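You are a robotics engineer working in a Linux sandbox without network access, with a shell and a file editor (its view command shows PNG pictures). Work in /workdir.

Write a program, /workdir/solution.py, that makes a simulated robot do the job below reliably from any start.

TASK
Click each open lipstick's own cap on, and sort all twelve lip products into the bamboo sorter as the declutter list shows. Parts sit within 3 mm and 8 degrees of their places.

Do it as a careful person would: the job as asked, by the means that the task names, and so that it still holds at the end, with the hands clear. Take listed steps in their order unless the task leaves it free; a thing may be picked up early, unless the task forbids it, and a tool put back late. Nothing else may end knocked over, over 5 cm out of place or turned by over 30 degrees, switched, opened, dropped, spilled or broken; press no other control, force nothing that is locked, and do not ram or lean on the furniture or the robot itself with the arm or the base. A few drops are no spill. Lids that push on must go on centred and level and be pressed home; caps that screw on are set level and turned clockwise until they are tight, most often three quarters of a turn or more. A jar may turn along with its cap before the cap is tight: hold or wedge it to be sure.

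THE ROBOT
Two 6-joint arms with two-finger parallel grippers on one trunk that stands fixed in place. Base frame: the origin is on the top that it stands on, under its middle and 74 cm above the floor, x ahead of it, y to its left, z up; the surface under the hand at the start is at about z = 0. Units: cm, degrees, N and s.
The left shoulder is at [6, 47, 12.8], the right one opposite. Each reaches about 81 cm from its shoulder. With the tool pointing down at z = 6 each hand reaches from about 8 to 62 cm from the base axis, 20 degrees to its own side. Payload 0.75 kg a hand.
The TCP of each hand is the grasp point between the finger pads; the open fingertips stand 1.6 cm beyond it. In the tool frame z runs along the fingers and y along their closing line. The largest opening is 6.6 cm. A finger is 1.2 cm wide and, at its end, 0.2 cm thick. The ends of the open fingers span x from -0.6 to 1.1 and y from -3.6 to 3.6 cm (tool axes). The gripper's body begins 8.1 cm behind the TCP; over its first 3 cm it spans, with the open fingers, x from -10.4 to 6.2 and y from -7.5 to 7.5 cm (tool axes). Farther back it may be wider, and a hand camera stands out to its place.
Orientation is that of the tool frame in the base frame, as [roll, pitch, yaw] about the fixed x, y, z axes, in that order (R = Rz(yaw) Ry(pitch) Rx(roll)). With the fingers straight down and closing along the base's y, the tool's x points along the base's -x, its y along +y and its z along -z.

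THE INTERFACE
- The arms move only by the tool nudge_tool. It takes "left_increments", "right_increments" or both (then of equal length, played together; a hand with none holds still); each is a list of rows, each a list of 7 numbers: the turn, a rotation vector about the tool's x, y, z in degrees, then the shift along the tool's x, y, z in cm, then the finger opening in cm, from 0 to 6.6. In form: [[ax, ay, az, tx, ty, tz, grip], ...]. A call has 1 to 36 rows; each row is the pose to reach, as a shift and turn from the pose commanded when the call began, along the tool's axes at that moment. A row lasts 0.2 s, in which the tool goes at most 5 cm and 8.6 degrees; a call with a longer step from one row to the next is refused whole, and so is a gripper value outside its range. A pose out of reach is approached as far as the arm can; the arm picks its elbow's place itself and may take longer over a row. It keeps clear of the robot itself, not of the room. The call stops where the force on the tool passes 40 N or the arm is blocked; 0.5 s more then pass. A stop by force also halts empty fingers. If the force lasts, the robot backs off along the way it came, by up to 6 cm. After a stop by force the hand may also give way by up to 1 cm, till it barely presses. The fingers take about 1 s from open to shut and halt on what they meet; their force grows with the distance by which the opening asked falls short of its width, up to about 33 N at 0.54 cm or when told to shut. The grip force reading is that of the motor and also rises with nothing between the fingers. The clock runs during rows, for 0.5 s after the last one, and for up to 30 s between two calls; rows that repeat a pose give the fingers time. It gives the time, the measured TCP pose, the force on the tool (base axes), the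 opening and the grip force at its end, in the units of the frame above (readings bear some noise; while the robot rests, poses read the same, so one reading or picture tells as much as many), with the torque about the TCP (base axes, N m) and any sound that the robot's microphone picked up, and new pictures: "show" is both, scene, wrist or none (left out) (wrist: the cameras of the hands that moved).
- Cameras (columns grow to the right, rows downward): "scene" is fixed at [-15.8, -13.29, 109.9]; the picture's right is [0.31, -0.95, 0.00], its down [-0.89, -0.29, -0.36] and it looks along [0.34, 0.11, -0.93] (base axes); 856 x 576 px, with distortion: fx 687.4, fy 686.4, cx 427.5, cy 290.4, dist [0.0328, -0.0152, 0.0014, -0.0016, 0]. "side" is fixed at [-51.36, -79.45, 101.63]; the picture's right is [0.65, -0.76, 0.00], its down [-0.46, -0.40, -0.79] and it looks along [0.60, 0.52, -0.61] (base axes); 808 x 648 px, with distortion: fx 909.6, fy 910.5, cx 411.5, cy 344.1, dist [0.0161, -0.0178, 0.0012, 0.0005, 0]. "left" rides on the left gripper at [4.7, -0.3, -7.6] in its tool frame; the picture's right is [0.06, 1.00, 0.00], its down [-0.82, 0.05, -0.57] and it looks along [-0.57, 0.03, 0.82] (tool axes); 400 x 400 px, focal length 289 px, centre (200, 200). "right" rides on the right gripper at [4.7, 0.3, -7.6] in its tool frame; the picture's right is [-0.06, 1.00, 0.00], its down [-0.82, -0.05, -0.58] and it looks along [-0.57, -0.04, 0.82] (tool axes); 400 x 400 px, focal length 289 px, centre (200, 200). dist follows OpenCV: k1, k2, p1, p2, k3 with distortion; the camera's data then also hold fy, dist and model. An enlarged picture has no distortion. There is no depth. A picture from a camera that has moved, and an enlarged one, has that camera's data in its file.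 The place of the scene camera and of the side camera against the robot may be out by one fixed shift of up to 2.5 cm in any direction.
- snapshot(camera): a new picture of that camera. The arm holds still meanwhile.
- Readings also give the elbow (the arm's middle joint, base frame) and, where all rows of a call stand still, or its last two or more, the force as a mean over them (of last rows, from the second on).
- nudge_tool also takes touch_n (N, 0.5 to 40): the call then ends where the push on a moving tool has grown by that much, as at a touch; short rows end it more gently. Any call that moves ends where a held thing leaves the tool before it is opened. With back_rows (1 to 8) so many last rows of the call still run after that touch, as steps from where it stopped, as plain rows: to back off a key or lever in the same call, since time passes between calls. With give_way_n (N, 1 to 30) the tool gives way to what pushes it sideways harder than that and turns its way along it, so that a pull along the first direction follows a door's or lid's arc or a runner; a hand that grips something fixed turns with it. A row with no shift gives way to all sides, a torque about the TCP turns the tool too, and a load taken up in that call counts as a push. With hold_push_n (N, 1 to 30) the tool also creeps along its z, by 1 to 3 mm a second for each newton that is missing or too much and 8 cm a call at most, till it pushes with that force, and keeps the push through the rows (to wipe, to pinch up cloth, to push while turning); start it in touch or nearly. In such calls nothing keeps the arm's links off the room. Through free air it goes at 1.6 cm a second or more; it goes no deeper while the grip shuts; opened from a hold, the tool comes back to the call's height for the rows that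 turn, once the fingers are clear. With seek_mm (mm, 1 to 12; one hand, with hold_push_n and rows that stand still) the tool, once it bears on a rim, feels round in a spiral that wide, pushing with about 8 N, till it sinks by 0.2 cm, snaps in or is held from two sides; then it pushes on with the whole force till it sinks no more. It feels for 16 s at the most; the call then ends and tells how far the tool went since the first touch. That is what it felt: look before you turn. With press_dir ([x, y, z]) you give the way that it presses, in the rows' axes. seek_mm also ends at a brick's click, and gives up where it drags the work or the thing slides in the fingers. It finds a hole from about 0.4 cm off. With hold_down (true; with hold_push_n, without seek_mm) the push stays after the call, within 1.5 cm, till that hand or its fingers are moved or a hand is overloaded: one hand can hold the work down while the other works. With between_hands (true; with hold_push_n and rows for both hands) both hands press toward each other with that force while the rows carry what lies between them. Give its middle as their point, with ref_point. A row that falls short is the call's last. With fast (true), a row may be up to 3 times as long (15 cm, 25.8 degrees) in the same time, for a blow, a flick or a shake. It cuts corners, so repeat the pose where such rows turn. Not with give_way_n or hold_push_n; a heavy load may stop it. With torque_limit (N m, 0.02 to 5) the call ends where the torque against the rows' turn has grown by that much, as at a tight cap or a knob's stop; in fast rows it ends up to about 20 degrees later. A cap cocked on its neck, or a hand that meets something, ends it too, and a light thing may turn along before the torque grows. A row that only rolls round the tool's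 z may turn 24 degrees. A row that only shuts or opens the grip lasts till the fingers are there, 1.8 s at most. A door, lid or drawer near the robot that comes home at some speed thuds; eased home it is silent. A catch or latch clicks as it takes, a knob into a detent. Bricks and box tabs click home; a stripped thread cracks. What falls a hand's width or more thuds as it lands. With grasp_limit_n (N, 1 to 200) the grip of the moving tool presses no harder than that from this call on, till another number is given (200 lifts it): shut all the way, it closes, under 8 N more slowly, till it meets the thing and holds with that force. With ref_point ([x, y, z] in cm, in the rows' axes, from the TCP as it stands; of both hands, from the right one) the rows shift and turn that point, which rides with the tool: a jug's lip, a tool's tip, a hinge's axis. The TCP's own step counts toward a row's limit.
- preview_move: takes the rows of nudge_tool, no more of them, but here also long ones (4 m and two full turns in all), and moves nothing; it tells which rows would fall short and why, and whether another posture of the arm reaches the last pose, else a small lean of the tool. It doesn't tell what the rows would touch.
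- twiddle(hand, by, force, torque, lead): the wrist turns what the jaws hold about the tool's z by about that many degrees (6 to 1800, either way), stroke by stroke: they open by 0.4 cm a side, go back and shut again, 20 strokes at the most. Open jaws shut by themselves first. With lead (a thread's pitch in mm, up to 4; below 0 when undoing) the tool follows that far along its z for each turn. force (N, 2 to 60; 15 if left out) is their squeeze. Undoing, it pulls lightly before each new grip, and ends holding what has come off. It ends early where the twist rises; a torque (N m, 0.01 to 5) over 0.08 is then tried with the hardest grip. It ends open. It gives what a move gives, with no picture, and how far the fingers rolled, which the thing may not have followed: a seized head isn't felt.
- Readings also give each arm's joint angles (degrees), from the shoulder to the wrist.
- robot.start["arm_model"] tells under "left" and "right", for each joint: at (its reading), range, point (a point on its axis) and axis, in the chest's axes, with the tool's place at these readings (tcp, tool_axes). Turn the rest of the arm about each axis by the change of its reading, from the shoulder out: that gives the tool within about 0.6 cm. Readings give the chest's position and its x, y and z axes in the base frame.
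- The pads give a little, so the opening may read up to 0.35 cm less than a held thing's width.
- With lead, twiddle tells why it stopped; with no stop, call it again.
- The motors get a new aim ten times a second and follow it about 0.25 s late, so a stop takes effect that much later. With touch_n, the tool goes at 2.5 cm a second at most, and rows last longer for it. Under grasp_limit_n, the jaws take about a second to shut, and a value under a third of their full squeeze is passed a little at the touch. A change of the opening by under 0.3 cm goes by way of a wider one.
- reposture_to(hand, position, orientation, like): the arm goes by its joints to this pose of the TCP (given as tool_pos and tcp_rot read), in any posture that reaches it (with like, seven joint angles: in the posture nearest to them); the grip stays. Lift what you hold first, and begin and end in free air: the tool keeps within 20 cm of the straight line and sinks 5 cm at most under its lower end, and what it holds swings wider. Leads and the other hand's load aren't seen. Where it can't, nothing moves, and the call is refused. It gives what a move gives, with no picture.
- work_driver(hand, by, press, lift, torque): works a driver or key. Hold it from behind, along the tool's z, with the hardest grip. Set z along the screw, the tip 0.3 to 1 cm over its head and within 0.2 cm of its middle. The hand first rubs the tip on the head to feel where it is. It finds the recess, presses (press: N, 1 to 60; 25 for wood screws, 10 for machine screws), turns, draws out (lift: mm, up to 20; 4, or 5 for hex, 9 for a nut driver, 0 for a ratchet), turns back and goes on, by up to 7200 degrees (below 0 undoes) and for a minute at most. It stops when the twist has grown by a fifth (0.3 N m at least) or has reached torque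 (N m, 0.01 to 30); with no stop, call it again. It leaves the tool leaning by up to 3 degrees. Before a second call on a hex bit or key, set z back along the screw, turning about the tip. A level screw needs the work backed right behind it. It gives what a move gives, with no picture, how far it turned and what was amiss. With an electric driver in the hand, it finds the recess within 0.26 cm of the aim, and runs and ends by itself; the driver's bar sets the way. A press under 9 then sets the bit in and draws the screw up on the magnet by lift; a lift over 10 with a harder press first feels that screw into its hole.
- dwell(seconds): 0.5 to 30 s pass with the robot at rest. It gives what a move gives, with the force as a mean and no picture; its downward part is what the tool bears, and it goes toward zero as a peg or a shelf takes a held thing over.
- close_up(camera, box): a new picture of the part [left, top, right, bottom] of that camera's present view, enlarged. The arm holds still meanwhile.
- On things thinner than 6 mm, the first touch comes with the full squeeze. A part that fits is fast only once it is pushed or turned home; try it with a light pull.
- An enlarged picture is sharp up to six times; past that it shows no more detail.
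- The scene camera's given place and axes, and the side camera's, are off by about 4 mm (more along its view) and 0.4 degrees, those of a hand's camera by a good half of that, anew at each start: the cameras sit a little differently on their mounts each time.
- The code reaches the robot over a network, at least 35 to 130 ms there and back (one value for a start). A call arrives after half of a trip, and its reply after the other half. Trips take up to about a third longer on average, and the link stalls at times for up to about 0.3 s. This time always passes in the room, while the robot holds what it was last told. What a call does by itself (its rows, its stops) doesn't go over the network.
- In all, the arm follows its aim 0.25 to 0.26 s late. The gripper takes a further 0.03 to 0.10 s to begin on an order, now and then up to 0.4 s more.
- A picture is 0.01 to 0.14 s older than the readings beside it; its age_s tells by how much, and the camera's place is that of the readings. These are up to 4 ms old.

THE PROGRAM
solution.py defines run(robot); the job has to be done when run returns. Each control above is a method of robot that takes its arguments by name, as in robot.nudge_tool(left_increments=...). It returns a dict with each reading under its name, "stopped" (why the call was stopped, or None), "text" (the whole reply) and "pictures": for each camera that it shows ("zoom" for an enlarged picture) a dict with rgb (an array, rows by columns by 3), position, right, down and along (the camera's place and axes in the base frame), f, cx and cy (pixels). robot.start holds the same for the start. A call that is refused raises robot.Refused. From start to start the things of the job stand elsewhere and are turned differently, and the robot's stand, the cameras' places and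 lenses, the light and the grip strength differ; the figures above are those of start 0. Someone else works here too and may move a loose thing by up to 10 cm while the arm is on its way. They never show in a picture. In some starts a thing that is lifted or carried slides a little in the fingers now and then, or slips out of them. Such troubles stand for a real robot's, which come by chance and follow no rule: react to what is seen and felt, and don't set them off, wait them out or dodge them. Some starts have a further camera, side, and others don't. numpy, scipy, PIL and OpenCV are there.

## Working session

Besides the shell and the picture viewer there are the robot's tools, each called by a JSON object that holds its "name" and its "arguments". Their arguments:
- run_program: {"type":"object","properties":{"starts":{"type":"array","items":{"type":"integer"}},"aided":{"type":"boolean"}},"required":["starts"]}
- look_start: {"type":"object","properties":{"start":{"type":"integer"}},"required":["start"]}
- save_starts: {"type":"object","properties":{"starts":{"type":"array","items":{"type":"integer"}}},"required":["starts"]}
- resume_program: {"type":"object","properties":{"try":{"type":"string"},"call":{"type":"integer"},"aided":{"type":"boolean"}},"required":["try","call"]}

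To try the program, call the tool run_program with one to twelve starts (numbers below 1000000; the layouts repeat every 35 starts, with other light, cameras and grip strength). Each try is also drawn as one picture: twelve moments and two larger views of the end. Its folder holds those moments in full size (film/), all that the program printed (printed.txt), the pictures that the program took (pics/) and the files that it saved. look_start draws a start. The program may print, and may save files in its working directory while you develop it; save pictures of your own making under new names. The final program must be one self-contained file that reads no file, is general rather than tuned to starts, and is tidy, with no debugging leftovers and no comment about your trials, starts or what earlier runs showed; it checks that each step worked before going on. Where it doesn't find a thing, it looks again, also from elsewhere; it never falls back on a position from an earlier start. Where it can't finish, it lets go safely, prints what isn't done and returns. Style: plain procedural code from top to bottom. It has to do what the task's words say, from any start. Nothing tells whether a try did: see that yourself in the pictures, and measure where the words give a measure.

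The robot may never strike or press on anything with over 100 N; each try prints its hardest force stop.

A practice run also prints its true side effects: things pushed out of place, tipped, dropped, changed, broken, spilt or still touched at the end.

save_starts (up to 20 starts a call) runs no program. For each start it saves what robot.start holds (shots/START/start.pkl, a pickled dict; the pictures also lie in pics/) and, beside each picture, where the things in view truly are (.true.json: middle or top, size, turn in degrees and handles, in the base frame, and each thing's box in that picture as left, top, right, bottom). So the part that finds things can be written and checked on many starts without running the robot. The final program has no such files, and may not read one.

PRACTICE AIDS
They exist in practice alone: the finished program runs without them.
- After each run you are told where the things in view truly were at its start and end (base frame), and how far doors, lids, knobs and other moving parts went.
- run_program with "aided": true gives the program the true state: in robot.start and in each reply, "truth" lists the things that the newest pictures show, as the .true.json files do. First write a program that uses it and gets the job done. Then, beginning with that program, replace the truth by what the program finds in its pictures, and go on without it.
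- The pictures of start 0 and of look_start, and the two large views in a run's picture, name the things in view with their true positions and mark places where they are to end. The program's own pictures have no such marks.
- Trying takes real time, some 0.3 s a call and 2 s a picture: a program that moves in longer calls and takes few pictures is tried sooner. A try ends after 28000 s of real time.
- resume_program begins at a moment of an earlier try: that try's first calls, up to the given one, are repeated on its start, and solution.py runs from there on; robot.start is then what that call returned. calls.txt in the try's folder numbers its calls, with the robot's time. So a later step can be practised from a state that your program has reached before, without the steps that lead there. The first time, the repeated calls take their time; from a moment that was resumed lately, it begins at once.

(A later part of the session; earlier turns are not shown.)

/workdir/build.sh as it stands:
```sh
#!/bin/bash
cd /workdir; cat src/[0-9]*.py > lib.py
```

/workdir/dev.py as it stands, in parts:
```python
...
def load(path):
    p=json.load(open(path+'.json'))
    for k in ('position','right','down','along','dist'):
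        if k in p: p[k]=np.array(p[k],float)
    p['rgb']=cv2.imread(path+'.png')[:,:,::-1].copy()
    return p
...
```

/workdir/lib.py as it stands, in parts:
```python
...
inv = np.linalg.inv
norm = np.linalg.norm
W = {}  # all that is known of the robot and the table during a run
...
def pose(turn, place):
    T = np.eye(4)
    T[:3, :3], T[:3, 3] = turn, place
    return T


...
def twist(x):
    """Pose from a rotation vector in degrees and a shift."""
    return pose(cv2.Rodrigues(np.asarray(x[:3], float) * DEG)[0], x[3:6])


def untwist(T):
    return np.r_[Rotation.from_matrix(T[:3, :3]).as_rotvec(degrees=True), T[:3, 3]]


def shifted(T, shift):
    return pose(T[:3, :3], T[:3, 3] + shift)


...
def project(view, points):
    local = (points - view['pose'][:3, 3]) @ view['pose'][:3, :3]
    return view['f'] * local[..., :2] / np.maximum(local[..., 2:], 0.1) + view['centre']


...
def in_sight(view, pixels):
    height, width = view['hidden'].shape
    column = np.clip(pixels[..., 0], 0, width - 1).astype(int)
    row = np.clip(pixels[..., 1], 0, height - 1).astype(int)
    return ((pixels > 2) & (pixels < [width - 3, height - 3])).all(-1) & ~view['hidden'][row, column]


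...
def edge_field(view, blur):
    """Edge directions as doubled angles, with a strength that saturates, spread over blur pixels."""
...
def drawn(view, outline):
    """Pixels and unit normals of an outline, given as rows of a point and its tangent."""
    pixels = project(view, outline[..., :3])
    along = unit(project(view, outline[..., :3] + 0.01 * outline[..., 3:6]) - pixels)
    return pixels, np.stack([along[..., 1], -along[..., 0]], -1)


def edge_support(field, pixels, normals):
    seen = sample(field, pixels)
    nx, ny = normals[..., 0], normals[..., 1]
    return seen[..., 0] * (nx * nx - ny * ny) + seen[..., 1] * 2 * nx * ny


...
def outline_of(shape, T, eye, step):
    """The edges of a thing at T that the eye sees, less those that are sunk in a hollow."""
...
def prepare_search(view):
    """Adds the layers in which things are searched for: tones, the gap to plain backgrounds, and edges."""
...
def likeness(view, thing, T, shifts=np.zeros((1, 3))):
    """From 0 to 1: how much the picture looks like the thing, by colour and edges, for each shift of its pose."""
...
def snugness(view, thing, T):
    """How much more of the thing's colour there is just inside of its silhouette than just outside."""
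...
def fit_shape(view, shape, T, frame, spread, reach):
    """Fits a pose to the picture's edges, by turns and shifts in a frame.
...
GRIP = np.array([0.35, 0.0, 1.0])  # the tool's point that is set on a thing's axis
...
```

View /workdir/v/a.png

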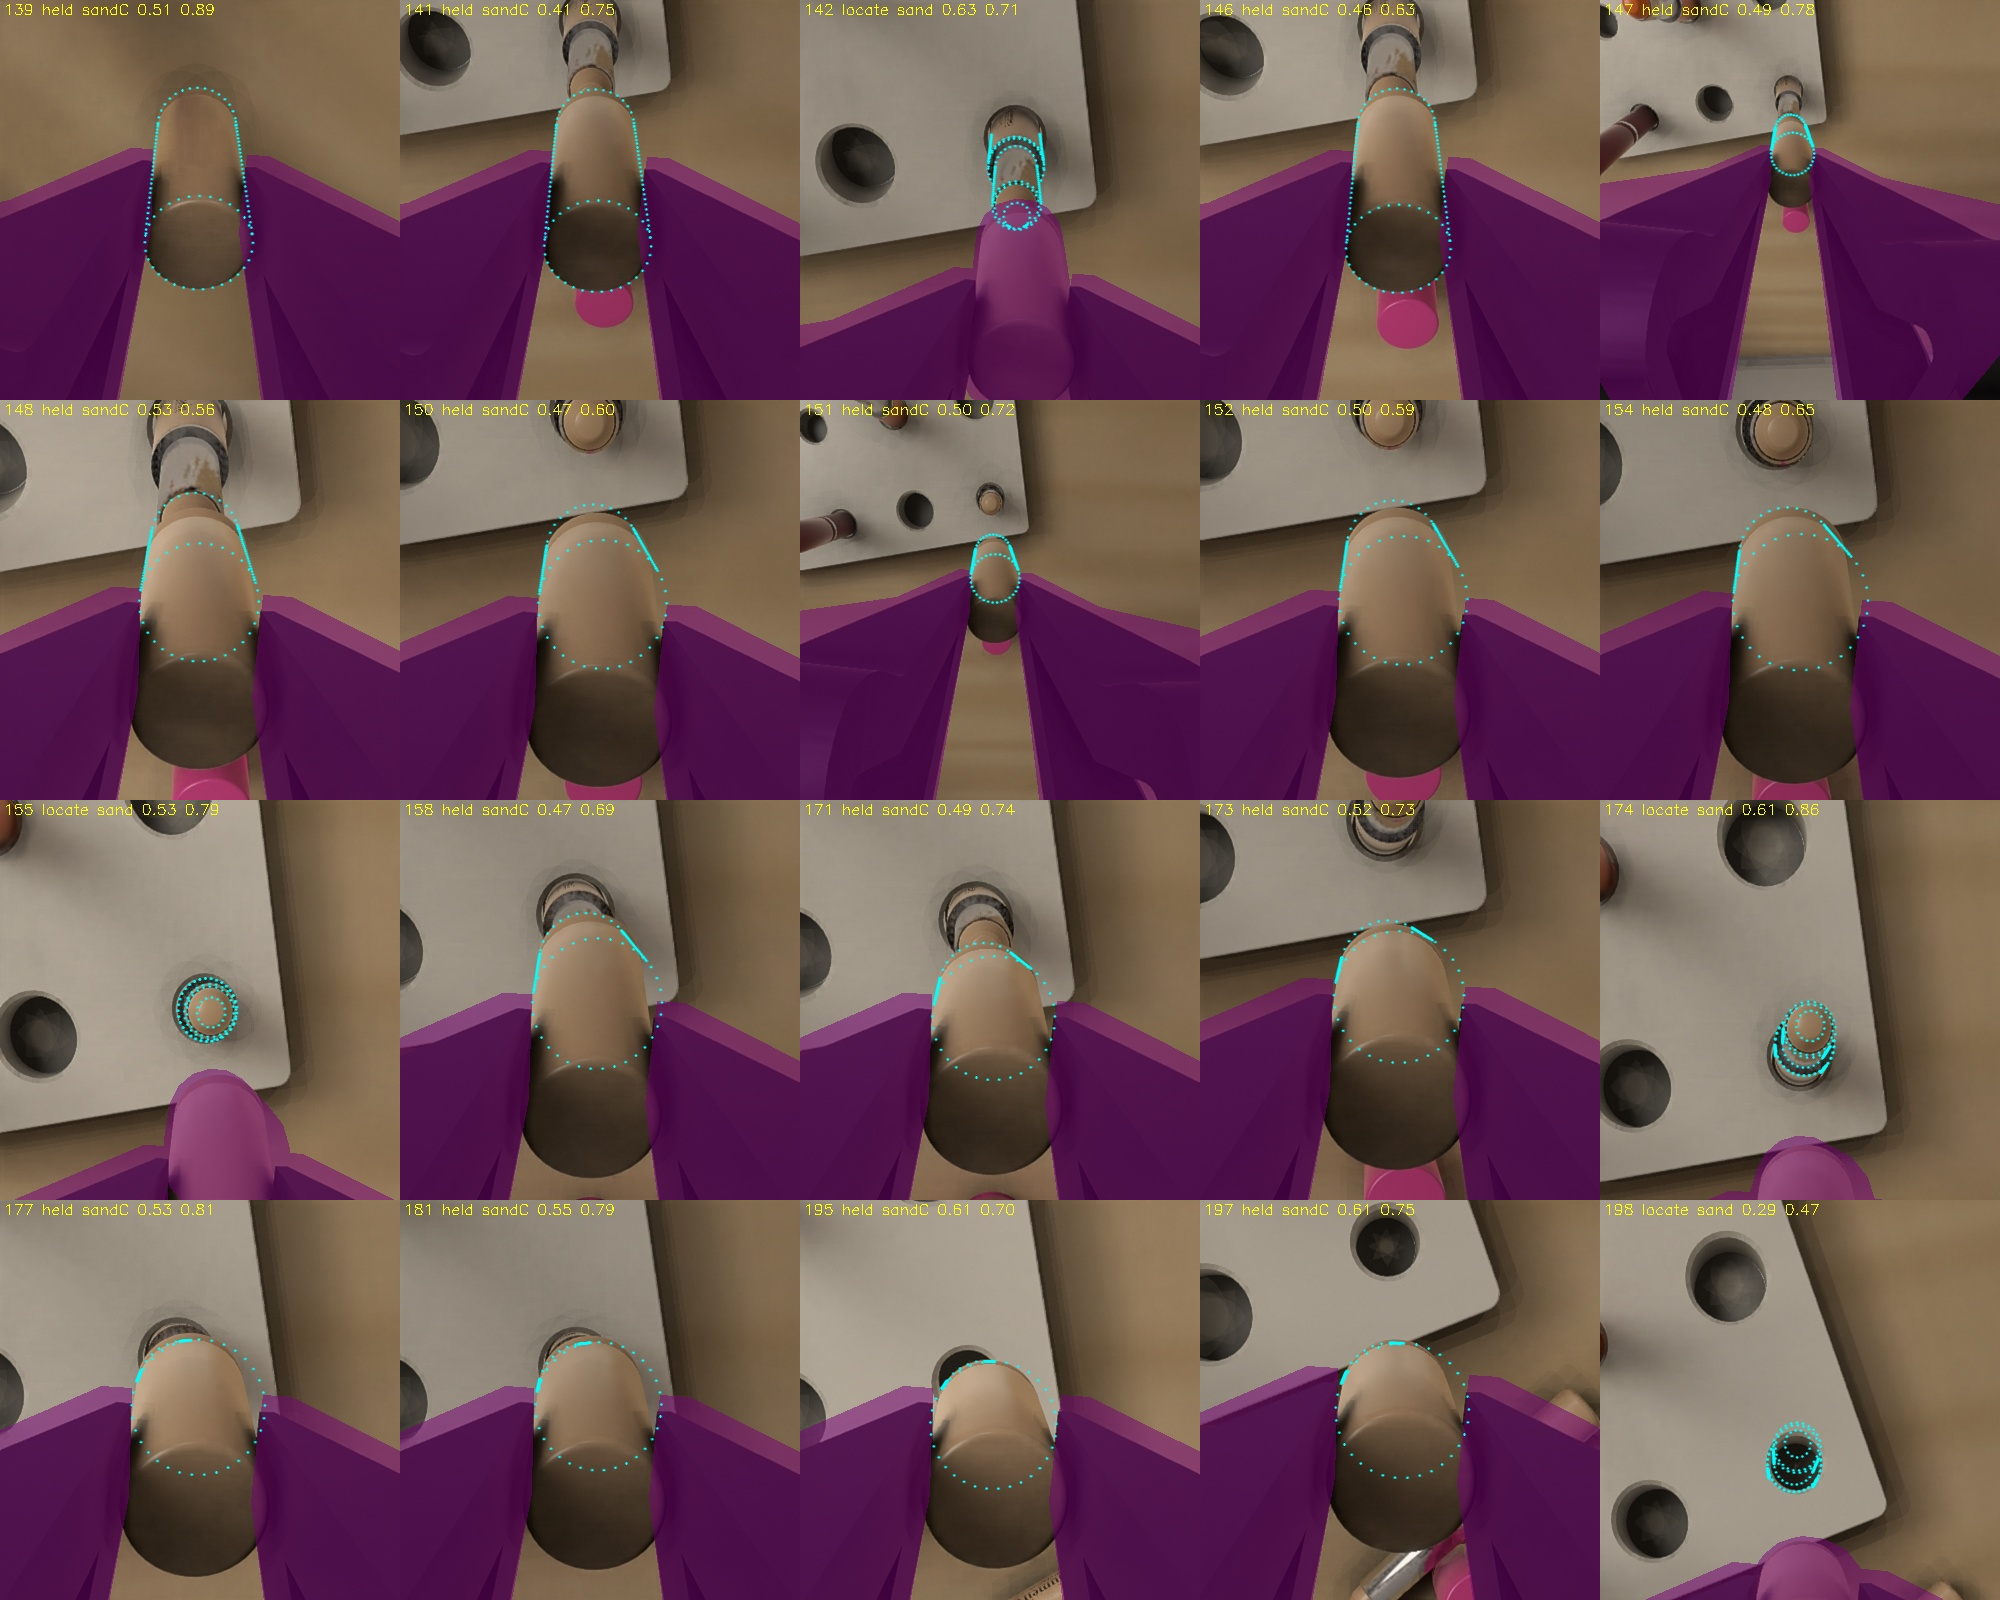

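```bash
cd /workdir && ls *.py | tr '\n' ' '; cat exp.py; cat src/30_vision.py src/45_shapes.py
```

```text
an1.py an2.py an3.py base.py chk.py dev.py dm.py ed.py exp.py final.py fit1.py lib.py m1.py m2.py m3.py m4.py mkfinal.py mklay.py mont.py offl.py p.py plot.py prep.py prep2.py solution.py stub_full.py stub_look.py stub_perch.py stub_probe.py t2.py t3.py t5.py t_a.py t_ah.py t_base.py t_cal.py t_col.py t_col2.py t_col3.py t_dr.py t_find.py t_find2.py t_find3.py t_fix.py t_fix2.py t_gv.py t_gz.py t_h.py t_held.py t_id.py t_mem.py t_nf.py t_perch.py t_plan.py t_prof.py t_rd.py t_rd2.py t_ring.py t_seat.py t_sw.py t_z.py tab.py v1.py wrap.py from lib import *
import lib, pickle, time, os
np.set_printoptions(linewidth=220,suppress=True,precision=2)
os.makedirs('d',exist_ok=True);LOG=open('log.txt','w');T0=time.time();N=[0,0];LAST={}
NAMES={('slim',0):'wine',('slim',1):'sand',('slim',2):'tangerine',('wide',0):'toffee',('wide',1):'magenta',('wide',2):'grape',('pot',0):'lemon',('pot',1):'blueberry',('pot',2):'lime',('gloss',0):'aqua',('gloss',1):'ruby',('gloss',2):'amber'}
def short(t): return NAMES[t['kind'],t['section']]+'C'*('cap' in t['shape'])
def by(n): return next(t for t in W['things'] if short(t)==n)
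def log(*a): print(f'[{N[1]}|{time.time()-T0:.0f}]',*[f'{x:.2f}' if isinstance(x,(float,np.floating)) else x for x in a],file=LOG,flush=True)
def keep(v,name): pickle.dump({k:x for k,x in v.items() if k not in('log','gradients','tones','field','busy','spots')},open(name+'.pkl','wb'))
def picture(name,view,pts):
    im=view['rgb'].copy();im[view['hidden']]=im[view['hidden']]//2+[60,0,60]
    for u in project(view,pts):
        if np.abs(u).max()<9000: cv2.circle(im,(int((u[0]+.5)*16),int((u[1]+.5)*16)),11,(0,255,255),-1,cv2.LINE_AA,4)
    cv2.putText(im,f'{N[1]} {name}',(3,14),0,.5,(255,255,0));cv2.imwrite(f'd/{N[1]:04d}.jpg',im[:,:,::-1]);keep(view,f'd/{N[1]:04d}')
def trace(what,*a):
    if what in('locate','held','borne'):
        t,view,T,score,share=a;view['T']=T;view['thing']={k:x for k,x in t.items() if k!='cap'};picture(f'{what} {short(t)} {score:.2f} {share:.2f}',view,outline_of(t['shape'],T,view['pose'][:3,3],.15)[:,:3])
        log(what,short(t),score,share,*((T[:3,3],'' if upright(T) else 'lying') if what=='borne' else (T[:3,3],'moved',T[:3,3]-t['pose'][:3,3]) if what=='locate' else ('change',untwist(pose(np.eye(3),-GRIP)@inv(view['tool'])@T@inv(t['in_hand'])@pose(np.eye(3),GRIP)))))
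    elif what=='hollow': picture('hollow',a[0],a[1][:,:3]);log(what,*a[2:])
    elif what=='plan':
        t,cost,side,hold,start,place=a;log('== plan',short(t),cost,side,*(() if hold is None else ('tilt',np.arctan2(hold[0,2],-hold[2,2])/DEG,'heading',azimuth(-start[:,0]),start[:3,3])),'->',place[:3,3])
    elif what in('found','checked'):
        if what=='checked': cv2.imwrite(f'd/survey{N[1]:04d}.jpg',a[0]['rgb'][:,:,::-1]);keep(a[0],f'd/survey{N[1]:04d}');a=()
        log(what,*a,*[f"{short(t)}:"+('held' if holder(t) else 'NONE' if t['pose'] is None else '' if upright(t['pose']) else 'L') for t in W['things'] if t['pose'] is None or not upright(t['pose'])])
    elif what=='rather':
        if a[1]>.45: log(what,*a)
    elif what=='hue':
        if a[1]<.05: log(what,*a)
    elif what=='step': save(f's{N[1]}')
    else: log(what,*a)
lib.trace=trace
_call=lib.call
def call(name,**k):
    N[1]+=1;r=_call(name,**k);LAST.clear();LAST.update(r)
    for key in r:
        if 'out of reach' in key: log('!! short',r[key])
    if r.get('stopped') or r.get('heard'): log('!!',name,r.get('stopped'),r.get('heard'))
    return r
lib.call=call
def save(name='W'): pickle.dump((N[1],{k:v for k,v in W.items() if k!='robot'}),open(name+'.pkl','wb'))
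def resume(robot,path):
    N[1],w=pickle.load(open('/workdir/runs/'+path,'rb'));W.update(w);W['robot']=robot;remember(robot.start)
    for s in SIDES: W['calibration'][s]=np.r_[W['calibration'][s],0,0][:23]
    W.setdefault('scene_pose',W.get('room_pose',{}).get('scene'));W.setdefault('table',W['sorter']);W.setdefault('clicks',0);W.setdefault('permitted',{})
    for t in W['things']:
        for k,v in dict(tried=[],setbacks=0,fumbles=0,cleared=False,misses=0,last_place=None,reseated=0).items(): t.setdefault(k,v)
def setup(robot):
    begin(robot);v=find_fixtures();read_list(v);find_things(v,W['things'])
    log(*[f"{short(t)}:{t.get('score',0):.2f}" for t in W['things']])
    for s in SIDES: calibrate_arm(s)
    save()
JL=open('joints.txt','w');_play=lib.play
def play(side,aims,**k):
    try: return _play(side,aims,**k)
    finally: print(N[1],side,sys._getframe(1).f_code.co_name,LAST.get('time_s'),*np.round(np.r_[inverse(side,W['aim'][side])/DEG,joints(side)/DEG,LAST.get(side+'_contact_force',[0,0,0]),W['width'][side]],2),file=JL,flush=True)
import sys
lib.play=play
class Enough(Exception): pass
def limit(seconds=1e9,setbacks=99):
    old=lib.trace;n=[0]
    def t(what,*a):
        old(what,*a);n[0]+=what=='setback'
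        if what=='step' and (time.time()-T0>seconds or n[0]>=setbacks): raise Enough
    lib.trace=t


# ---------------------------------------------------------------------------
# Pictures and the fitting of outlines to them
# ---------------------------------------------------------------------------

def given_pose(picture):
    axes = np.c_[picture['right'], picture['down'], picture['along']]
    return pose(Rotation.from_matrix(axes).as_matrix(), picture['position'])


def make_view(rgb, camera_pose, f, cx, cy):
    """A pinhole picture. 'log' is its logarithm, in which shade is only an offset."""
    return {'rgb': rgb, 'log': np.log(rgb.astype(np.float32) + 6), 'pose': camera_pose, 'f': f,
            'centre': np.array([cx - 0.5, cy - 0.5]), 'hidden': np.zeros(rgb.shape[:2], bool),
            'scale': f * max(-camera_pose[2, 2], 0.3) / camera_pose[2, 3]}  # about so many pixels per cm on the table


def project(view, points):
    local = (points - view['pose'][:3, 3]) @ view['pose'][:3, :3]
    return view['f'] * local[..., :2] / np.maximum(local[..., 2:], 0.1) + view['centre']


def sight_line(view, pixel):
    xy = (np.asarray(pixel) - view['centre']) / view['f']
    return np.concatenate([xy, np.ones_like(xy[..., :1])], -1) @ view['pose'][:3, :3].T


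def at_height(view, pixel, z):
    line = sight_line(view, pixel)
    return view['pose'][:3, 3] + line * (z - view['pose'][2, 3]) / line[..., 2:]


def pixels_per_cm(view, point):
    return view['f'] / max((point - view['pose'][:3, 3]) @ view['pose'][:3, 2], 1.0)


def sample(image, pixels):
    """Bilinear lookup, zero outside of the image; the last axis holds the channels."""
    count = pixels.size // 2
    padded = np.zeros((count // 1024 + 1, 1024, 2), np.float32)
    padded.reshape(-1, 2)[:count] = pixels.reshape(-1, 2)
    values = cv2.remap(image, padded, None, cv2.INTER_LINEAR)
    values = values.reshape(padded.size // 2, -1)
    return values[:count].reshape(*pixels.shape[:-1], values.shape[1])


def in_sight(view, pixels):
    height, width = view['hidden'].shape
    column = np.clip(pixels[..., 0], 0, width - 1).astype(int)
    row = np.clip(pixels[..., 1], 0, height - 1).astype(int)
    return ((pixels > 2) & (pixels < [width - 3, height - 3])).all(-1) & ~view['hidden'][row, column]


def paint(image, pixels, value):
    cv2.fillConvexPoly(image, cv2.convexHull(np.clip(pixels, -9000, 9000).astype(np.int32)), value)


def gradients(view):
    if 'gradients' not in view:
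        smooth = cv2.GaussianBlur(view['log'], (0, 0), 0.9)
        view['gradients'] = [cv2.Sobel(smooth, cv2.CV_32F, dx, 1 - dx, scale=1 / 8) for dx in (1, 0)]
    return view['gradients']


def edge_field(view, blur):
    """Edge directions as doubled angles, with a strength that saturates, spread over blur pixels."""
    gx, gy = gradients(view)
    field = np.dstack([(gx * gx - gy * gy).sum(2), (2 * gx * gy).sum(2)])
    field /= norm(field, axis=2, keepdims=True) + 0.035 ** 2
    field[view['hidden']] = 0
    return cv2.GaussianBlur(field, (0, 0), blur) * max(1.0, 0.7 * blur)


def drawn(view, outline):
    """Pixels and unit normals of an outline, given as rows of a point and its tangent."""
    pixels = project(view, outline[..., :3])
    along = unit(project(view, outline[..., :3] + 0.01 * outline[..., 3:6]) - pixels)
    return pixels, np.stack([along[..., 1], -along[..., 0]], -1)


def edge_support(field, pixels, normals):
    seen = sample(field, pixels)
    nx, ny = normals[..., 0], normals[..., 1]
    return seen[..., 0] * (nx * nx - ny * ny) + seen[..., 1] * 2 * nx * ny


def slide_onto_edges(view, outline, span):
    """The shift across the line of sight, of up to span, that brings the outline onto the most edges."""
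    scale = pixels_per_cm(view, outline[:, :3].mean(0))
    blur = max(1.5, span * scale / 16)
    steps = np.arange(-16, 17) * span / 16
    shifts = np.stack(np.meshgrid(steps, steps), -1).reshape(-1, 2)
    pixels, normals = drawn(view, outline[::1 + len(outline) // 250])
    support = edge_support(edge_field(view, blur), pixels + scale * shifts[:, None], normals).mean(1)
    return view['pose'][:3, :2] @ shifts[(support * (1 - 0.15 * (norm(shifts, axis=1) / span) ** 2)).argmax()]


def fit_edges(view, draw, spread, reaches):
    """Moves the outline draw(x) onto the nearest edges, from x = 0 with a prior of that spread.

    Returns x, the share of the visible outline that lies on an edge, the number of visible
    points and the information matrix of x.
    """
    gx, gy = gradients(view)
    x, prior = np.zeros(len(spread)), np.diag(1 / np.asarray(spread, float) ** 2)
    for reach in reaches:
        pixels, normals = draw(x)
        seen = in_sight(view, pixels)
        if seen.sum() < 8:
            return x, 0.0, 0, prior
        pixels, normals = pixels[seen], normals[seen]
        slope = np.stack([((draw(x + 1e-3 * step)[0][seen] - pixels) * normals).sum(1) * 1e3
                          for step in np.eye(len(x))], 1)
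        steps = np.linspace(-reach, reach, 33)
        probes = pixels[:, None] + steps[:, None] * normals[:, None]
        dx, dy, nx, ny = sample(gx, probes), sample(gy, probes), normals[:, None, :1], normals[:, None, 1:]
        across = norm(dx * nx + dy * ny, axis=2) - 0.7 * norm(dx * ny - dy * nx, axis=2)
        across *= in_sight(view, probes)
        peaks = np.zeros_like(across)
        peaks[:, 1:-1] = across[:, 1:-1] * (across[:, 1:-1] >= np.maximum(across[:, :-2], across[:, 2:]))
        best = (np.sqrt(np.maximum(peaks, 0)) * np.exp(-(steps / reach) ** 2)).argmax(1)
        offset, strength = steps[best], np.clip(peaks[np.arange(len(best)), best] / 0.04, 0, 1)
        change = np.zeros(len(x))
        for scale in (1.0, 0.5, 0.3, 0.25, 0.25):
            weight = strength / (1 + ((offset - slope @ change) / (scale * reach)) ** 2)
            information = slope.T @ (weight[:, None] * slope) + prior
            change = np.linalg.solve(information, slope.T @ (weight * offset) - prior @ x)
        x = x + change
    on_edge = (np.abs(offset - slope @ change) < 0.5 * reaches[-1]) & (strength > 0.3)
    return x, on_edge.mean(), len(offset), information


def circle(centre, radius, count):
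    angle = np.linspace(0, 2 * np.pi, count, endpoint=False)
    c, s, zero = np.cos(angle), np.sin(angle), np.zeros(count)
    return np.c_[centre + radius * np.c_[c, s, zero], -s, c, zero]


def segment(a, b, step):
    a, b = np.asarray(a, float), np.asarray(b, float)
    count = max(2, int(norm(b - a) / step))
    return np.c_[a + np.outer((np.arange(count) + 0.5) / count, b - a), np.tile(unit(b - a), (count, 1))]


def rectangle(centre, half_x, half_y, step):
    corners = np.asarray(centre) + np.array([[1, -1, 0], [1, 1, 0], [-1, 1, 0], [-1, -1, 0]]) * [half_x, half_y, 0]
    return np.vstack([segment(corners[i - 1], corners[i], step) for i in range(4)])


def placed(T, outline):
    return np.c_[carry(T, outline[:, :3]), outline[:, 3:6] @ T[:3, :3].T]


# ---------------------------------------------------------------------------
# The shapes of the things
# ---------------------------------------------------------------------------

# Round things from the foot up: height, radius, and whether the stretch above has the thing's colour.
PROFILES = {
    'open slim': [(0, 0.695, 1), (4.22, 0.695, 0), (4.4, 0.695, 0), (4.4, 0.52, 0),
                  (7.38, 0.52, 0), (7.38, 0.47, 1), (8.03, 0.27, 1)],
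    'open wide': [(0, 0.985, 1), (3.17, 0.985, 0), (3.35, 0.985, 0), (3.35, 0.765, 0),
                  (6.0, 0.765, 0), (6.0, 0.72, 1), (6.55, 0.45, 1)],
    'slim cap': [(0, 0.695, 1), (4.13, 0.695, 1)],
    'wide cap': [(0, 0.99, 1), (3.72, 0.99, 1)],
    'slim': [(0, 0.695, 1), (4.25, 0.695, 0), (4.55, 0.695, 1), (8.7, 0.695, 1)],
    'wide': [(0, 0.985, 1), (3.25, 0.985, 0), (3.55, 0.99, 1), (7.3, 0.99, 1)],
    'pot': [(0, 1.815, 0), (1.15, 1.815, 1), (2.22, 1.81, 1)],
}
GLOSS = np.array([4.56, 0.82, 0.82])  # half of its size; it lies along x, cap first
HEIGHT = {'open slim': 8.3, 'open wide': 6.8, 'slim cap': 4.2, 'wide cap': 3.8,
          'slim': 8.8, 'wide': 7.4, 'pot': 2.4, 'gloss': 1.7}
MARK = {'slim cap': 0.35, 'wide cap': 0.35, 'slim': 4.83, 'wide': 3.25}  # the height of a line that tells ends apart
CAP_SEAT = {'open slim': 4.58, 'open wide': 3.6}


def radius(shape):
    return GLOSS[1] if shape == 'gloss' else PROFILES[shape][0][1]


def middle(shape, T):
    return carry(T, UP * HEIGHT[shape] / 2)


def bounds(shape, T, margin=0.0):
    """The corners of a box round the thing."""
    half = np.array([GLOSS[0] if shape == 'gloss' else radius(shape), radius(shape), HEIGHT[shape] / 2])
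    return carry(T, CORNERS * (half + margin) + UP * half[2])


def overshoot(*excesses):
    """The signed distance from a box or cylinder, given how far points exceed each of its limits."""
    outside = np.sqrt(sum(np.maximum(excess, 0) ** 2 for excess in excesses))
    return outside + np.minimum(functools.reduce(np.maximum, excesses), 0)


def box_distance(points, half):
    return overshoot(*(np.abs(points[..., i]) - half[i] for i in range(3)))


def distance(shape, points):
    """From points in the thing's frame to its surface; below zero inside."""
    if shape == 'gloss':
        return box_distance(points - UP * GLOSS[2], GLOSS)
    heights, radii, _ = zip(*PROFILES[shape])
    x, y, z = np.moveaxis(points, -1, 0)
    return overshoot(np.sqrt(x * x + y * y) - np.interp(z, heights, radii),
                     np.abs(z - heights[-1] / 2) - heights[-1] / 2)


def round_edges(profile, eye, step):
    parts = [circle([0, 0, z], r, int(6.3 * r / step) + 4) for z, r, _ in profile]
    for (z0, r0, _), (z1, r1, _) in zip(profile, profile[1:]):
        cosine = (r0 + (r1 - r0) / max(z1 - z0, 1e-6) * (eye[2] - z0)) / norm(eye[:2])
        if z1 - z0 > 0.3 and abs(cosine) < 0.98:
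            for sign in (1, -1):
                out = rz(azimuth(eye) * DEG + sign * np.arccos(cosine))[:, 0]
                parts.append(segment(r0 * out + z0 * UP, r1 * out + z1 * UP, step))
    return np.vstack(parts)


def gloss_edges(step):
    corners = CORNERS * GLOSS + UP * GLOSS[2]
    joint = corners[4:] * [0, 1, 1] + [1.25, 0, 0]
    return np.vstack([segment(a, b, step if a[0] == b[0] else 2 * step) for group in (corners, joint)
                      for a, b in itertools.combinations(group, 2) if (a != b).sum() == 1])


def outline_of(shape, T, eye, step):
    """The edges of a thing at T that the eye sees, less those that are sunk in a hollow."""
    local_eye = carry(inv(T), eye)
    edges = gloss_edges(step) if shape == 'gloss' else round_edges(PROFILES[shape], local_eye, step)
    rays = edges[:, None, :3] + unit(local_eye - edges[:, None, :3]) * np.geomspace(0.08, 10, 24)[:, None]
    edges = edges[distance(shape, rays).min(1) > -0.012]
    if shape == 'gloss':  # the liquid shows through its clear body
        edges = np.vstack([edges, rectangle([-1.62, 0, 1.48], 2.65, 0.67, 1.5 * step)])
    edges = placed(T, edges)
    return edges[edges[:, 2] > ground(T[:3, 3]) - 0.3] if sunk(T) else edges


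def patches_of(shape, T, eye):
    """Points that the eye should see in the thing's colour, and points on or round it that it should not."""
    centre, local_eye = UP * HEIGHT[shape] / 2, carry(inv(T), eye)
    size = norm(bounds(shape, np.eye(4))[0] - centre) + 0.6
    across = np.linalg.svd((centre - local_eye)[None])[2][1:]
    steps = np.arange(-size, size, 0.33)
    plane = centre + np.stack(np.meshgrid(steps, steps), -1).reshape(-1, 2) @ across
    plane = plane[distance(shape, plane[:, None] + unit(plane - local_eye)[:, None] * steps[::3, None]).min(1) < 0.8]
    rays = plane[:, None] + unit(plane - local_eye)[:, None] * np.arange(-size, size, 0.2)[:, None]
    gaps = distance(shape, rays)
    least, each = gaps.min(1), np.arange(len(rays))
    points = rays[each, np.where(least < 0, (gaps < 0).argmax(1), gaps.argmin(1))]
    profile = PROFILES.get(shape, [(0, 0, 1)])
    stretch = np.maximum(np.searchsorted([ring[0] for ring in profile], points[:, 2]) - 1, 0)
    coloured = np.array([ring[2] for ring in profile], bool)[stretch]
    points = carry(T, points)
    shown = points[:, 2] > (ground(T[:3, 3]) if sunk(T) else -9)
    inside = shown & (least < -0.1)
    return points[inside & coloured], points[inside & ~coloured | shown & (least > 0.15) & (least < 0.5)]


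def ground(points):
    """The height of the table, or of the fixture that stands there."""
    height = np.zeros(np.shape(points)[:-1])
    for name, top in (('tray', TRAY_FLOOR), ('rack', RACK_TOP), ('sorter', SORTER_TOP)):
        over = (np.abs(carry(inv(W[name]), points)[..., :2]) < FOOTPRINT[name]).all(-1)
        height = np.where(over, top, height)
    return height


def sunk(T):
    return upright(T) and T[2, 3] < ground(T[:3, 3]) - 0.45


def upright(T):
    return T[2, 2] > 0.8
```

```bash
cd /workdir && cat offl.py; ls t_held* && cat $(ls -t t_held*.py | head -1); ls -d runs/*/d | wc -l; du -sh runs; df -h . | tail -1
```

```text
import os,sys
os.makedirs('/tmp/o',exist_ok=True);os.chdir('/tmp/o');sys.path.insert(0,'/workdir')
from exp import *
import exp
exp.LOG=sys.stdout
def load(p): W.update(pickle.load(open('/workdir/runs/'+p,'rb'))[1])
def desc(p):
    cost,side,hold,start=p
    return 'none' if hold is None else f'{cost:.1f} {side} tilt {np.arcsin(hold[0,2])/DEG:.0f} hd {azimuth(-start[:,0]):.0f}'
t_held.py
import sys;sys.path.insert(0,'/workdir')
from lib import *
import lib,pickle,glob,time,re
np.set_printoptions(linewidth=220,suppress=True,precision=2)
for r in sys.argv[1:]:
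  run=glob.glob(f'runs/{r}_*')[0];W.update(pickle.load(open(sorted(glob.glob(run+'/s*.pkl'))[0],'rb'))[1]);fresh=True
  for line in open(run+'/log.txt'):
    if ' width ' in line: fresh=True
    m=re.match(r'\[(\d+)\|\d+\] held',line)
    if not m: continue
    v=pickle.load(open(f'{run}/d/{int(m[1]):04d}.pkl','rb'));v['log']=np.log(v['rgb'].astype(np.float32)+6);t=v['thing']
    if fresh: ih=ih0=t['in_hand'];print()
    fresh=False;t['in_hand']=ih;t0=time.time();prepare_search(v);T,sh=fit_held(v,t,False);ih=inv(v['tool'])@T
    print(f"{m[1]} {t['shape']} {sh:.2f} {untwist(ih@inv(ih0))[1]:.1f}",(ih-ih0)[:3,3],end=' | ')
61
7.5G	runs
/dev/vda        252G  9.3G   72G  12% /
```

```bash
cd /workdir && cat > t_wide.py <<'E'
import glob,re,pickle
cases=[];tot=0
for run in sorted(glob.glob('runs/*/log.txt')):
    r=run[:-8]
    if int(r[5:8])<28: continue
    L=[(int(m[1]),m[2],float(m[3]),float(m[4]),m[5]) for m in (re.match(r'\[(\d+)\|\d+\] held (\w+) (\S+) (\S+) change (.*)',l) for l in open(run)) if m]
    tot+=len(L)
    i=0
    while i<len(L)-2:
        a,b,c=L[i:i+3]
        if b[0]==a[0]+1 and c[0]==a[0]+2:
            print(r[5:],a[0],a[1],a[3],b[3],c[3],b[4],c[4]);cases.append((r,a[0]));i+=3
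        else: i+=1
print(tot,len(cases));pickle.dump(cases,open('wide_cases.pkl','wb'))
E
python3 t_wide.py
```

```text
029_start45 280 amber 0.58 0.76 0.8 [ 0.19  2.97  0.49 -0.15 -0.01 -0.32] [ 1.05 -1.2  -0.14 -0.03 -0.02  0.12]
029_start47 321 amber 0.6 0.71 0.71 [ 0.2  -0.54  0.32  0.    0.01 -0.05] [-0.52  0.63 -0.15 -0.    0.    0.04]
029_start47 628 tangerine 0.62 0.73 0.62 [-0.08 -0.48  0.07  0.05 -0.02 -0.05] [-0.02 -0.12  0.01  0.01 -0.   -0.03]
029_start51 134 sandC 0.61 0.7 0.61 [  0.07 -32.19   0.11   0.75   0.06   0.82] [ 1.14  2.77  1.12  0.15  0.04 -0.33]
029_start51 157 sandC 0.62 0.72 0.83 [-0.46 12.19 -0.21  0.17 -0.02  0.95] [-0.31 -0.1   0.21 -0.01 -0.    0.06]
036_start46 287 grape 0.63 0.7 0.65 [ 0.03 -0.62 -0.39 -0.02 -0.05  0.1 ] [ 0.01  0.42 -0.18  0.02  0.   -0.04]
036_start69 568 toffee 0.63 0.76 0.76 [ 0.44  0.78 -0.1  -0.08  0.01  0.11] [-0.39 -0.29  0.13  0.07 -0.01 -0.09]
036_start69 683 sand 0.6 0.71 0.59 [-0.13  0.79  0.03 -0.08 -0.01  0.1 ] [ 0.2   1.17 -0.06 -0.03  0.02  0.06]
040_start148 672 sand 0.62 0.73 0.61 [-0.27  0.51  0.06 -0.   -0.01  0.03] [ 0.08  0.51 -0.03  0.02  0.01 -0.03]
040_start148 702 tangerine 0.61 0.79 0.75 [-0.14 -3.04  0.08  0.14  0.   -0.11] [ 0.   -0.65  0.    0.05 -0.   -0.07]
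040_start148 721 aqua 0.53 0.76 0.72 [-0.26  2.75  0.57 -1.62 -0.05 -1.57] [ 0.05  1.57  0.28  0.07  0.   -0.09]
040_start148 727 aqua 0.58 0.64 0.59 [ 0.35 -4.07 -0.48  0.06 -0.03 -0.02] [-0.24 -0.71  0.04  0.05  0.   -0.05]
040_start148 734 aqua 0.51 0.55 0.51 [ 0.26  3.83 -0.34  0.07 -0.01 -0.06] [ 0.14 -0.48 -0.12  0.03 -0.   -0.03]
040_start148 748 aqua 0.42 0.38 0.34 [-0.33 -0.67  0.36  0.09 -0.02 -0.1 ] [ 0.02  0.33 -0.02  0.03  0.01 -0.02]
040_start148 755 aqua 0.33 0.47 0.47 [  0.17 -14.27  -0.01  -0.57  -0.03   0.4 ] [ 0.08  2.68 -0.16  0.08  0.   -0.14]
040_start148 770 aqua 0.29 0.42 0.42 [-0.17 23.88  0.2   0.28  0.05 -0.46] [ 0.06  0.79 -0.1   0.09 -0.   -0.15]
040_start148 777 aqua 0.37 0.42 0.38 [ 0.04 -0.2   0.1  -0.02  0.    0.02] [ 0.04  2.04 -0.01  0.09 -0.01 -0.11]
040_start151 386 ruby 0.6 0.62 0.63 [ 0.05 -1.12 -0.28  0.13  0.02  0.01] [-0.46 -0.39  0.17 -0.   -0.02  0.03]
040_start151 402 ruby 0.62 0.61 0.69 [-0.06 -1.38 -0.34  0.14  0.01  0.03] [-0.31 -0.55  0.2  -0.01 -0.02  0.05]
040_start166 507 grape 0.64 0.72 0.79 [ 0.08  5.95 -0.03 -0.12 -0.01  0.18] [-0.07  0.56  0.04  0.07  0.01 -0.1 ]
040_start173 407 aqua 0.6 0.7 0.65 [ 0.39  1.28  0.35  0.06  0.03 -0.16] [ 1.05 -0.44 -0.05  0.    0.02  0.02]
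041_start173 280 amber 0.63 0.64 0.62 [-0.48  2.25  0.65 -0.16  0.08  0.18] [ 0.28  0.51 -0.37  0.01 -0.   -0.06]
041_start173 285 amber 0.63 0.66 0.64 [-0.06 -0.07  0.03 -0.01  0.    0.03] [ 0.09  0.08 -0.4   0.   -0.01 -0.02]
041_start173 290 amber 0.62 0.67 0.63 [ 0.03  0.   -0.19  0.03 -0.   -0.02] [ 0.14  0.16 -0.04 -0.01 -0.01 -0.  ]
041_start173 312 amber 0.62 0.66 0.64 [-0.11 -0.11 -0.01  0.    0.    0.01] [ 0.16  0.03 -0.07 -0.01 -0.   -0.  ]
041_start173 328 amber 0.62 0.61 0.62 [-0.44  2.37  0.67 -0.16  0.08  0.18] [ 0.22  0.53 -0.32  0.02  0.   -0.06]
041_start173 333 amber 0.62 0.64 0.63 [ 0.02 -0.31  0.26 -0.02 -0.    0.04] [ 0.46  0.48 -0.78  0.04 -0.02 -0.07]
041_start173 338 amber 0.62 0.69 0.59 [ 0.18 -0.17  0.01  0.   -0.    0.01] [ 0.07  0.11 -0.01 -0.01 -0.    0.  ]
043_start150 868 aqua 0.51 0.56 0.59 [ 0.59  2.31  0.8   0.27  0.03 -0.16] [ 0.18 -0.47 -0.02 -0.02  0.04 -0.27]
043_start150 873 aqua 0.59 0.62 0.61 [ 0.06 -1.94  0.13 -0.14  0.03  0.96] [ 0.11  1.04  0.13  0.05 -0.   -0.01]
043_start150 879 aqua 0.64 0.61 0.62 [-0.   -1.04 -0.12 -0.06  0.    0.03] [ 0.43  1.14 -0.05  0.    0.   -0.03]
043_start150 886 aqua 0.63 0.65 0.64 [ 0.12 -1.74 -0.28 -0.02  0.01 -0.03] [ 0.8  -0.1  -0.36  0.01  0.01 -0.05]
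043_start150 892 aqua 0.62 0.72 0.67 [ 0.   -0.99 -0.38 -0.03  0.    0.04] [-0.63  1.87  0.5   0.03 -0.   -0.09]
043_start152 633 tangerine 0.62 0.67 0.64 [-0.    0.7   0.   -0.01 -0.01  0.02] [-0.11  0.13  0.06 -0.01  0.    0.01]
043_start152 637 tangerine 0.63 0.67 0.67 [ 0.02 -0.04 -0.01  0.01 -0.   -0.  ] [-0.05 -0.08  0.03  0.01 -0.01 -0.02]
051_start2115 623 tangerine 0.64 0.7 0.75 [-0.1   0.2   0.06 -0.02 -0.    0.07] [ 0.13  1.91 -0.12 -0.26  0.03  0.31]
051_start2122 390 ruby 0.64 0.7 0.62 [ 0.37  0.86 -0.6  -0.01  0.02  0.16] [-0.83  1.44 -0.04 -0.06 -0.    0.11]
051_start2123 319 amber 0.27 0.6 0.52 [ 0.24 -2.02  0.41  0.54 -0.06  2.22] [ 0.04  0.06  0.64 -0.05  0.02  0.3 ]
052_start2115 254 amber 0.63 0.67 0.63 [-0.23 -0.06  0.2  -0.01 -0.03  0.05] [-0.34  0.12 -0.11  0.    0.01 -0.02]
052_start2115 347 aqua 0.63 0.63 0.67 [-0.02 -0.93 -0.01  0.06 -0.01 -0.11] [-0.   -0.14  0.07 -0.   -0.02 -0.01]
053_start2127 315 aqua 0.62 0.67 0.63 [-0.48  1.48 -0.14  0.02 -0.01 -0.13] [-0.48  0.98 -0.43  0.    0.03  0.15]
053_start2127 606 tangerine 0.64 0.73 0.64 [-0.21  0.36  0.05  0.02 -0.01 -0.03] [-0.06  0.17  0.01 -0.02  0.    0.02]
053_start2128 324 aqua 0.64 0.69 0.66 [ 0.37 -0.19 -0.71 -0.02  0.02 -0.01] [ 0.18 -0.03 -0.    0.   -0.   -0.01]
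053_start2129 146 sandC 0.63 0.78 0.56 [ -0.14 -10.56  -0.02   0.35  -0.01   1.4 ] [-0.19  0.34 -0.06 -0.15 -0.    0.55]
053_start2129 150 sandC 0.6 0.72 0.59 [ 0.16 -0.68  0.01  0.07  0.   -0.26] [ 0.69 -2.36  0.02  0.21  0.05 -0.1 ]
2611 45
```

```bash
cd /workdir && cat > t_slip.py <<'E'
import sys;sys.path.insert(0,'/workdir')
from lib import *
import lib,pickle,glob,time,re
np.set_printoptions(linewidth=220,suppress=True,precision=2)
part=int(sys.argv[1]);rng=np.random.default_rng(part)
items=[]
for run in sorted(glob.glob('runs/*/log.txt')):
    r=run[:-8]
    if int(r[5:8])<40 or '2129' in r or '_start148' in r: continue
    for l in open(run):
        m=re.match(r'\[(\d+)\|\d+\] held (\w+) (\S+) (\S+) change',l)
        if m and float(m[4])>0.66: items.append((r,int(m[1]),m[2]))
items+=[('runs/053_start2129',n,'sandC') for n in (139,141,146)]*3
w=np.array([6. if n=='sandC' else 3 if n=='sand' else 1 for _,_,n in items])
out=[]
for k in rng.choice(len(items),int(sys.argv[2]),replace=False,p=w/w.sum()):
    r,n,name=items[k]
    W.update(pickle.load(open(sorted(glob.glob(r+'/s*.pkl'))[0],'rb'))[1])
    v=pickle.load(open(f'{r}/d/{n:04d}.pkl','rb'));v['log']=np.log(v['rgb'].astype(np.float32)+6);t=v['thing'];true=v['T']
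    prepare_search(v)
    frame=v['tool']@pose(np.eye(3),GRIP)
    slip=[0,rng.normal()*6,0,rng.normal()*.25,0,-abs(rng.normal())*.7]
    before=twist(slip)@inv(frame)@true
    starts=[frame@before]
    steps,found=np.arange(-1.8,1.9,0.15),[]
    shifts=np.stack(np.meshgrid(steps,0,steps),-1).reshape(-1,3)@frame[:3,:3].T
    for angle in (0,-7,7,-14,14,-22,22,-32,32,-45,45):
        swung=frame@twist([0,angle,0,0,0,0])@before
        scores=likeness(v,t,swung,shifts)
        found.append((scores.max()+(angle==0),shifted(swung,shifts[scores.argmax()])))
    starts+=[s for _,s in sorted(found,key=lambda i:-i[0])]+[true]
    rows=[]
    for s in starts:
        T,share,count=fit_shape(v,t['shape'],s,frame,[0.7,3,0.7,0.2,0.06,0.2],0.15)
        ch=untwist(inv(frame)@T@inv(before));eye=v['pose'][:3,3]
        e=outline_of(t['shape'],T,eye,.08);px,nr=drawn(v,e);seen=in_sight(v,px)
        ln=norm(project(v,e[:,:3]+.08*e[:,3:])-px,axis=1)*seen
        sup=edge_support(edge_field(v,1.5),px,nr)
        err=untwist(inv(true)@T)
        rows.append([likeness(v,t,T)[0],snugness(v,t,T),share,count,norm(ch[:3]),norm(ch[3:]),ln.sum(),(ln*(sup>.15)).sum(),(ln*np.tanh(np.maximum(sup,0)/.2)).sum(),norm(err[:2]),norm(err[3:5]),err[5]])
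    out.append((r,n,name,t['shape'],slip,np.array(rows)))
pickle.dump(out,open(f'slip{part}.pkl','wb'))
E
export OMP_NUM_THREADS=1 OPENBLAS_NUM_THREADS=1; ./build.sh; time (python3 t_slip.py 1 200 & python3 t_slip.py 2 200; wait)
```

```text
real	2m20.650s
user	4m23.975s
sys	0m2.590s
```

```bash
cd /workdir && cat > t_slip2.py <<'E'
import pickle,numpy as np,collections
D=pickle.load(open('slip1.pkl','rb'))+pickle.load(open('slip2.pkl','rb'))
def ev(name,f,sel):
    bad=collections.Counter();tot=collections.Counter();gross=collections.Counter()
    for r,n,nm,shape,slip,R in D:
        R=R[sel];k=f(R).argmax();key=nm if 'sand' in nm else 'cap' if 'cap' in shape else shape if shape in('gloss','pot') else 'stick'
        tot[key]+=1;bad[key]+=R[k,9]>3.5 or R[k,10]>.25 or abs(R[k,11])>.4;gross[key]+=R[k,9]>8 or R[k,10]>.6 or abs(R[k,11])>.9
    print(f'{name:30s}',*[f'{k}:{bad[k]}/{gross[k]}/{tot[k]}' for k in sorted(tot)],'|',sum(bad.values()),sum(gross.values()))
pr=lambda R:-.005*R[:,4]-.02*np.minimum(R[:,4],3)-.1*R[:,5]
cur=lambda R:R[:,0]+R[:,1]+1.5*(R[:,2]-.3)*np.minimum(1.2,R[:,3]/(R[0,3]+1))+pr(R)
for nm,sel in (('7',slice(0,7)),('12',slice(0,12)),('13 with true',slice(0,13))):
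    print(nm)
    ev('current',cur,sel)
    ev('oracle',lambda R:-(R[:,9]/3.5+R[:,10]/.25+abs(R[:,11])/.4),sel)
    for a in (1.5,3):
      for col in (7,8):
        for b in (.3,):
            ev(f'len {a} {col} {b}',lambda R:R[:,0]+R[:,1]+a*(R[:,col]-b*R[:,6])/R[:,6].mean()+pr(R),sel)
    for a in (1.5,3):
        ev(f'share*len {a}',lambda R:R[:,0]+R[:,1]+a*(R[:,2]-.3)*np.minimum(1.2,R[:,6]/R[0,6])+pr(R),sel)
        ev(f'both {a}',lambda R:cur(R)+a*(R[:,8]-.3*R[:,6])/R[:,6].mean(),sel)
E
python3 t_slip2.py
```

```text
7
current                        cap:20/14/41 gloss:30/6/126 pot:2/2/53 sand:8/5/35 sandC:37/26/55 stick:21/13/90 | 118 66
oracle                         cap:10/0/41 gloss:18/0/126 pot:1/0/53 sand:7/3/35 sandC:22/2/55 stick:3/0/90 | 61 5
len 1.5 7 0.3                  cap:16/10/41 gloss:30/6/126 pot:3/2/53 sand:10/3/35 sandC:29/6/55 stick:13/1/90 | 101 28
len 1.5 8 0.3                  cap:17/10/41 gloss:30/6/126 pot:3/2/53 sand:10/3/35 sandC:28/6/55 stick:13/2/90 | 101 29
len 3 7 0.3                    cap:17/10/41 gloss:30/5/126 pot:6/3/53 sand:10/2/35 sandC:31/3/55 stick:15/1/90 | 109 24
len 3 8 0.3                    cap:16/9/41 gloss:31/4/126 pot:6/3/53 sand:12/4/35 sandC:28/2/55 stick:14/1/90 | 107 23
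share*len 1.5                  cap:16/10/41 gloss:31/7/126 pot:1/1/53 sand:7/4/35 sandC:30/16/55 stick:21/12/90 | 106 50
both 1.5                       cap:15/10/41 gloss:30/4/126 pot:2/1/53 sand:9/4/35 sandC:29/7/55 stick:14/5/90 | 99 31
share*len 3                    cap:15/7/41 gloss:31/6/126 pot:1/1/53 sand:8/4/35 sandC:29/16/55 stick:19/8/90 | 103 42
both 3                         cap:14/7/41 gloss:30/4/126 pot:3/2/53 sand:10/3/35 sandC:28/3/55 stick:9/0/90 | 94 19
12
current                        cap:20/14/41 gloss:28/5/126 pot:2/2/53 sand:8/5/35 sandC:36/26/55 stick:24/16/90 | 118 68
oracle                         cap:10/0/41 gloss:16/0/126 pot:0/0/53 sand:7/3/35 sandC:21/1/55 stick:3/0/90 | 57 4
len 1.5 7 0.3                  cap:17/10/41 gloss:28/4/126 pot:3/2/53 sand:10/3/35 sandC:30/7/55 stick:15/3/90 | 103 29
len 1.5 8 0.3                  cap:18/10/41 gloss:28/4/126 pot:3/2/53 sand:10/3/35 sandC:29/8/55 stick:14/3/90 | 102 30
len 3 7 0.3                    cap:18/11/41 gloss:28/3/126 pot:6/3/53 sand:10/2/35 sandC:34/5/55 stick:14/1/90 | 110 25
len 3 8 0.3                    cap:18/11/41 gloss:29/4/126 pot:5/3/53 sand:10/3/35 sandC:28/3/55 stick:13/1/90 | 103 25
share*len 1.5                  cap:16/10/41 gloss:29/6/126 pot:1/1/53 sand:7/4/35 sandC:29/16/55 stick:23/14/90 | 105 51
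both 1.5                       cap:16/10/41 gloss:28/4/126 pot:1/1/53 sand:9/4/35 sandC:29/6/55 stick:16/7/90 | 99 32
share*len 3                    cap:15/7/41 gloss:29/6/126 pot:0/0/53 sand:8/4/35 sandC:29/17/55 stick:19/8/90 | 100 42
both 3                         cap:15/8/41 gloss:30/4/126 pot:2/2/53 sand:10/3/35 sandC:27/2/55 stick:9/0/90 | 93 19
13 with true
current                        cap:5/4/41 gloss:11/4/126 pot:0/0/53 sand:1/1/35 sandC:21/16/55 stick:13/10/90 | 51 35
oracle                         cap:0/0/41 gloss:0/0/126 pot:0/0/53 sand:0/0/35 sandC:0/0/55 stick:0/0/90 | 0 0
len 1.5 7 0.3                  cap:10/7/41 gloss:16/2/126 pot:2/2/53 sand:2/0/35 sandC:21/5/55 stick:14/3/90 | 65 19
len 1.5 8 0.3                  cap:11/9/41 gloss:17/3/126 pot:2/2/53 sand:2/0/35 sandC:22/6/55 stick:14/4/90 | 68 24
len 3 7 0.3                    cap:11/9/41 gloss:14/3/126 pot:6/3/53 sand:2/0/35 sandC:26/4/55 stick:12/0/90 | 71 19
len 3 8 0.3                    cap:11/9/41 gloss:17/3/126 pot:4/3/53 sand:3/0/35 sandC:23/3/55 stick:11/0/90 | 69 18
share*len 1.5                  cap:3/2/41 gloss:9/2/126 pot:0/0/53 sand:0/0/35 sandC:14/6/55 stick:13/10/90 | 39 20
both 1.5                       cap:2/1/41 gloss:8/2/126 pot:1/1/53 sand:1/0/35 sandC:15/4/55 stick:9/5/90 | 36 13
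share*len 3                    cap:1/0/41 gloss:7/1/126 pot:0/0/53 sand:0/0/35 sandC:11/4/55 stick:5/4/90 | 24 9
both 3                         cap:3/1/41 gloss:9/2/126 pot:2/2/53 sand:1/0/35 sandC:17/0/55 stick:5/0/90 | 37 5
```

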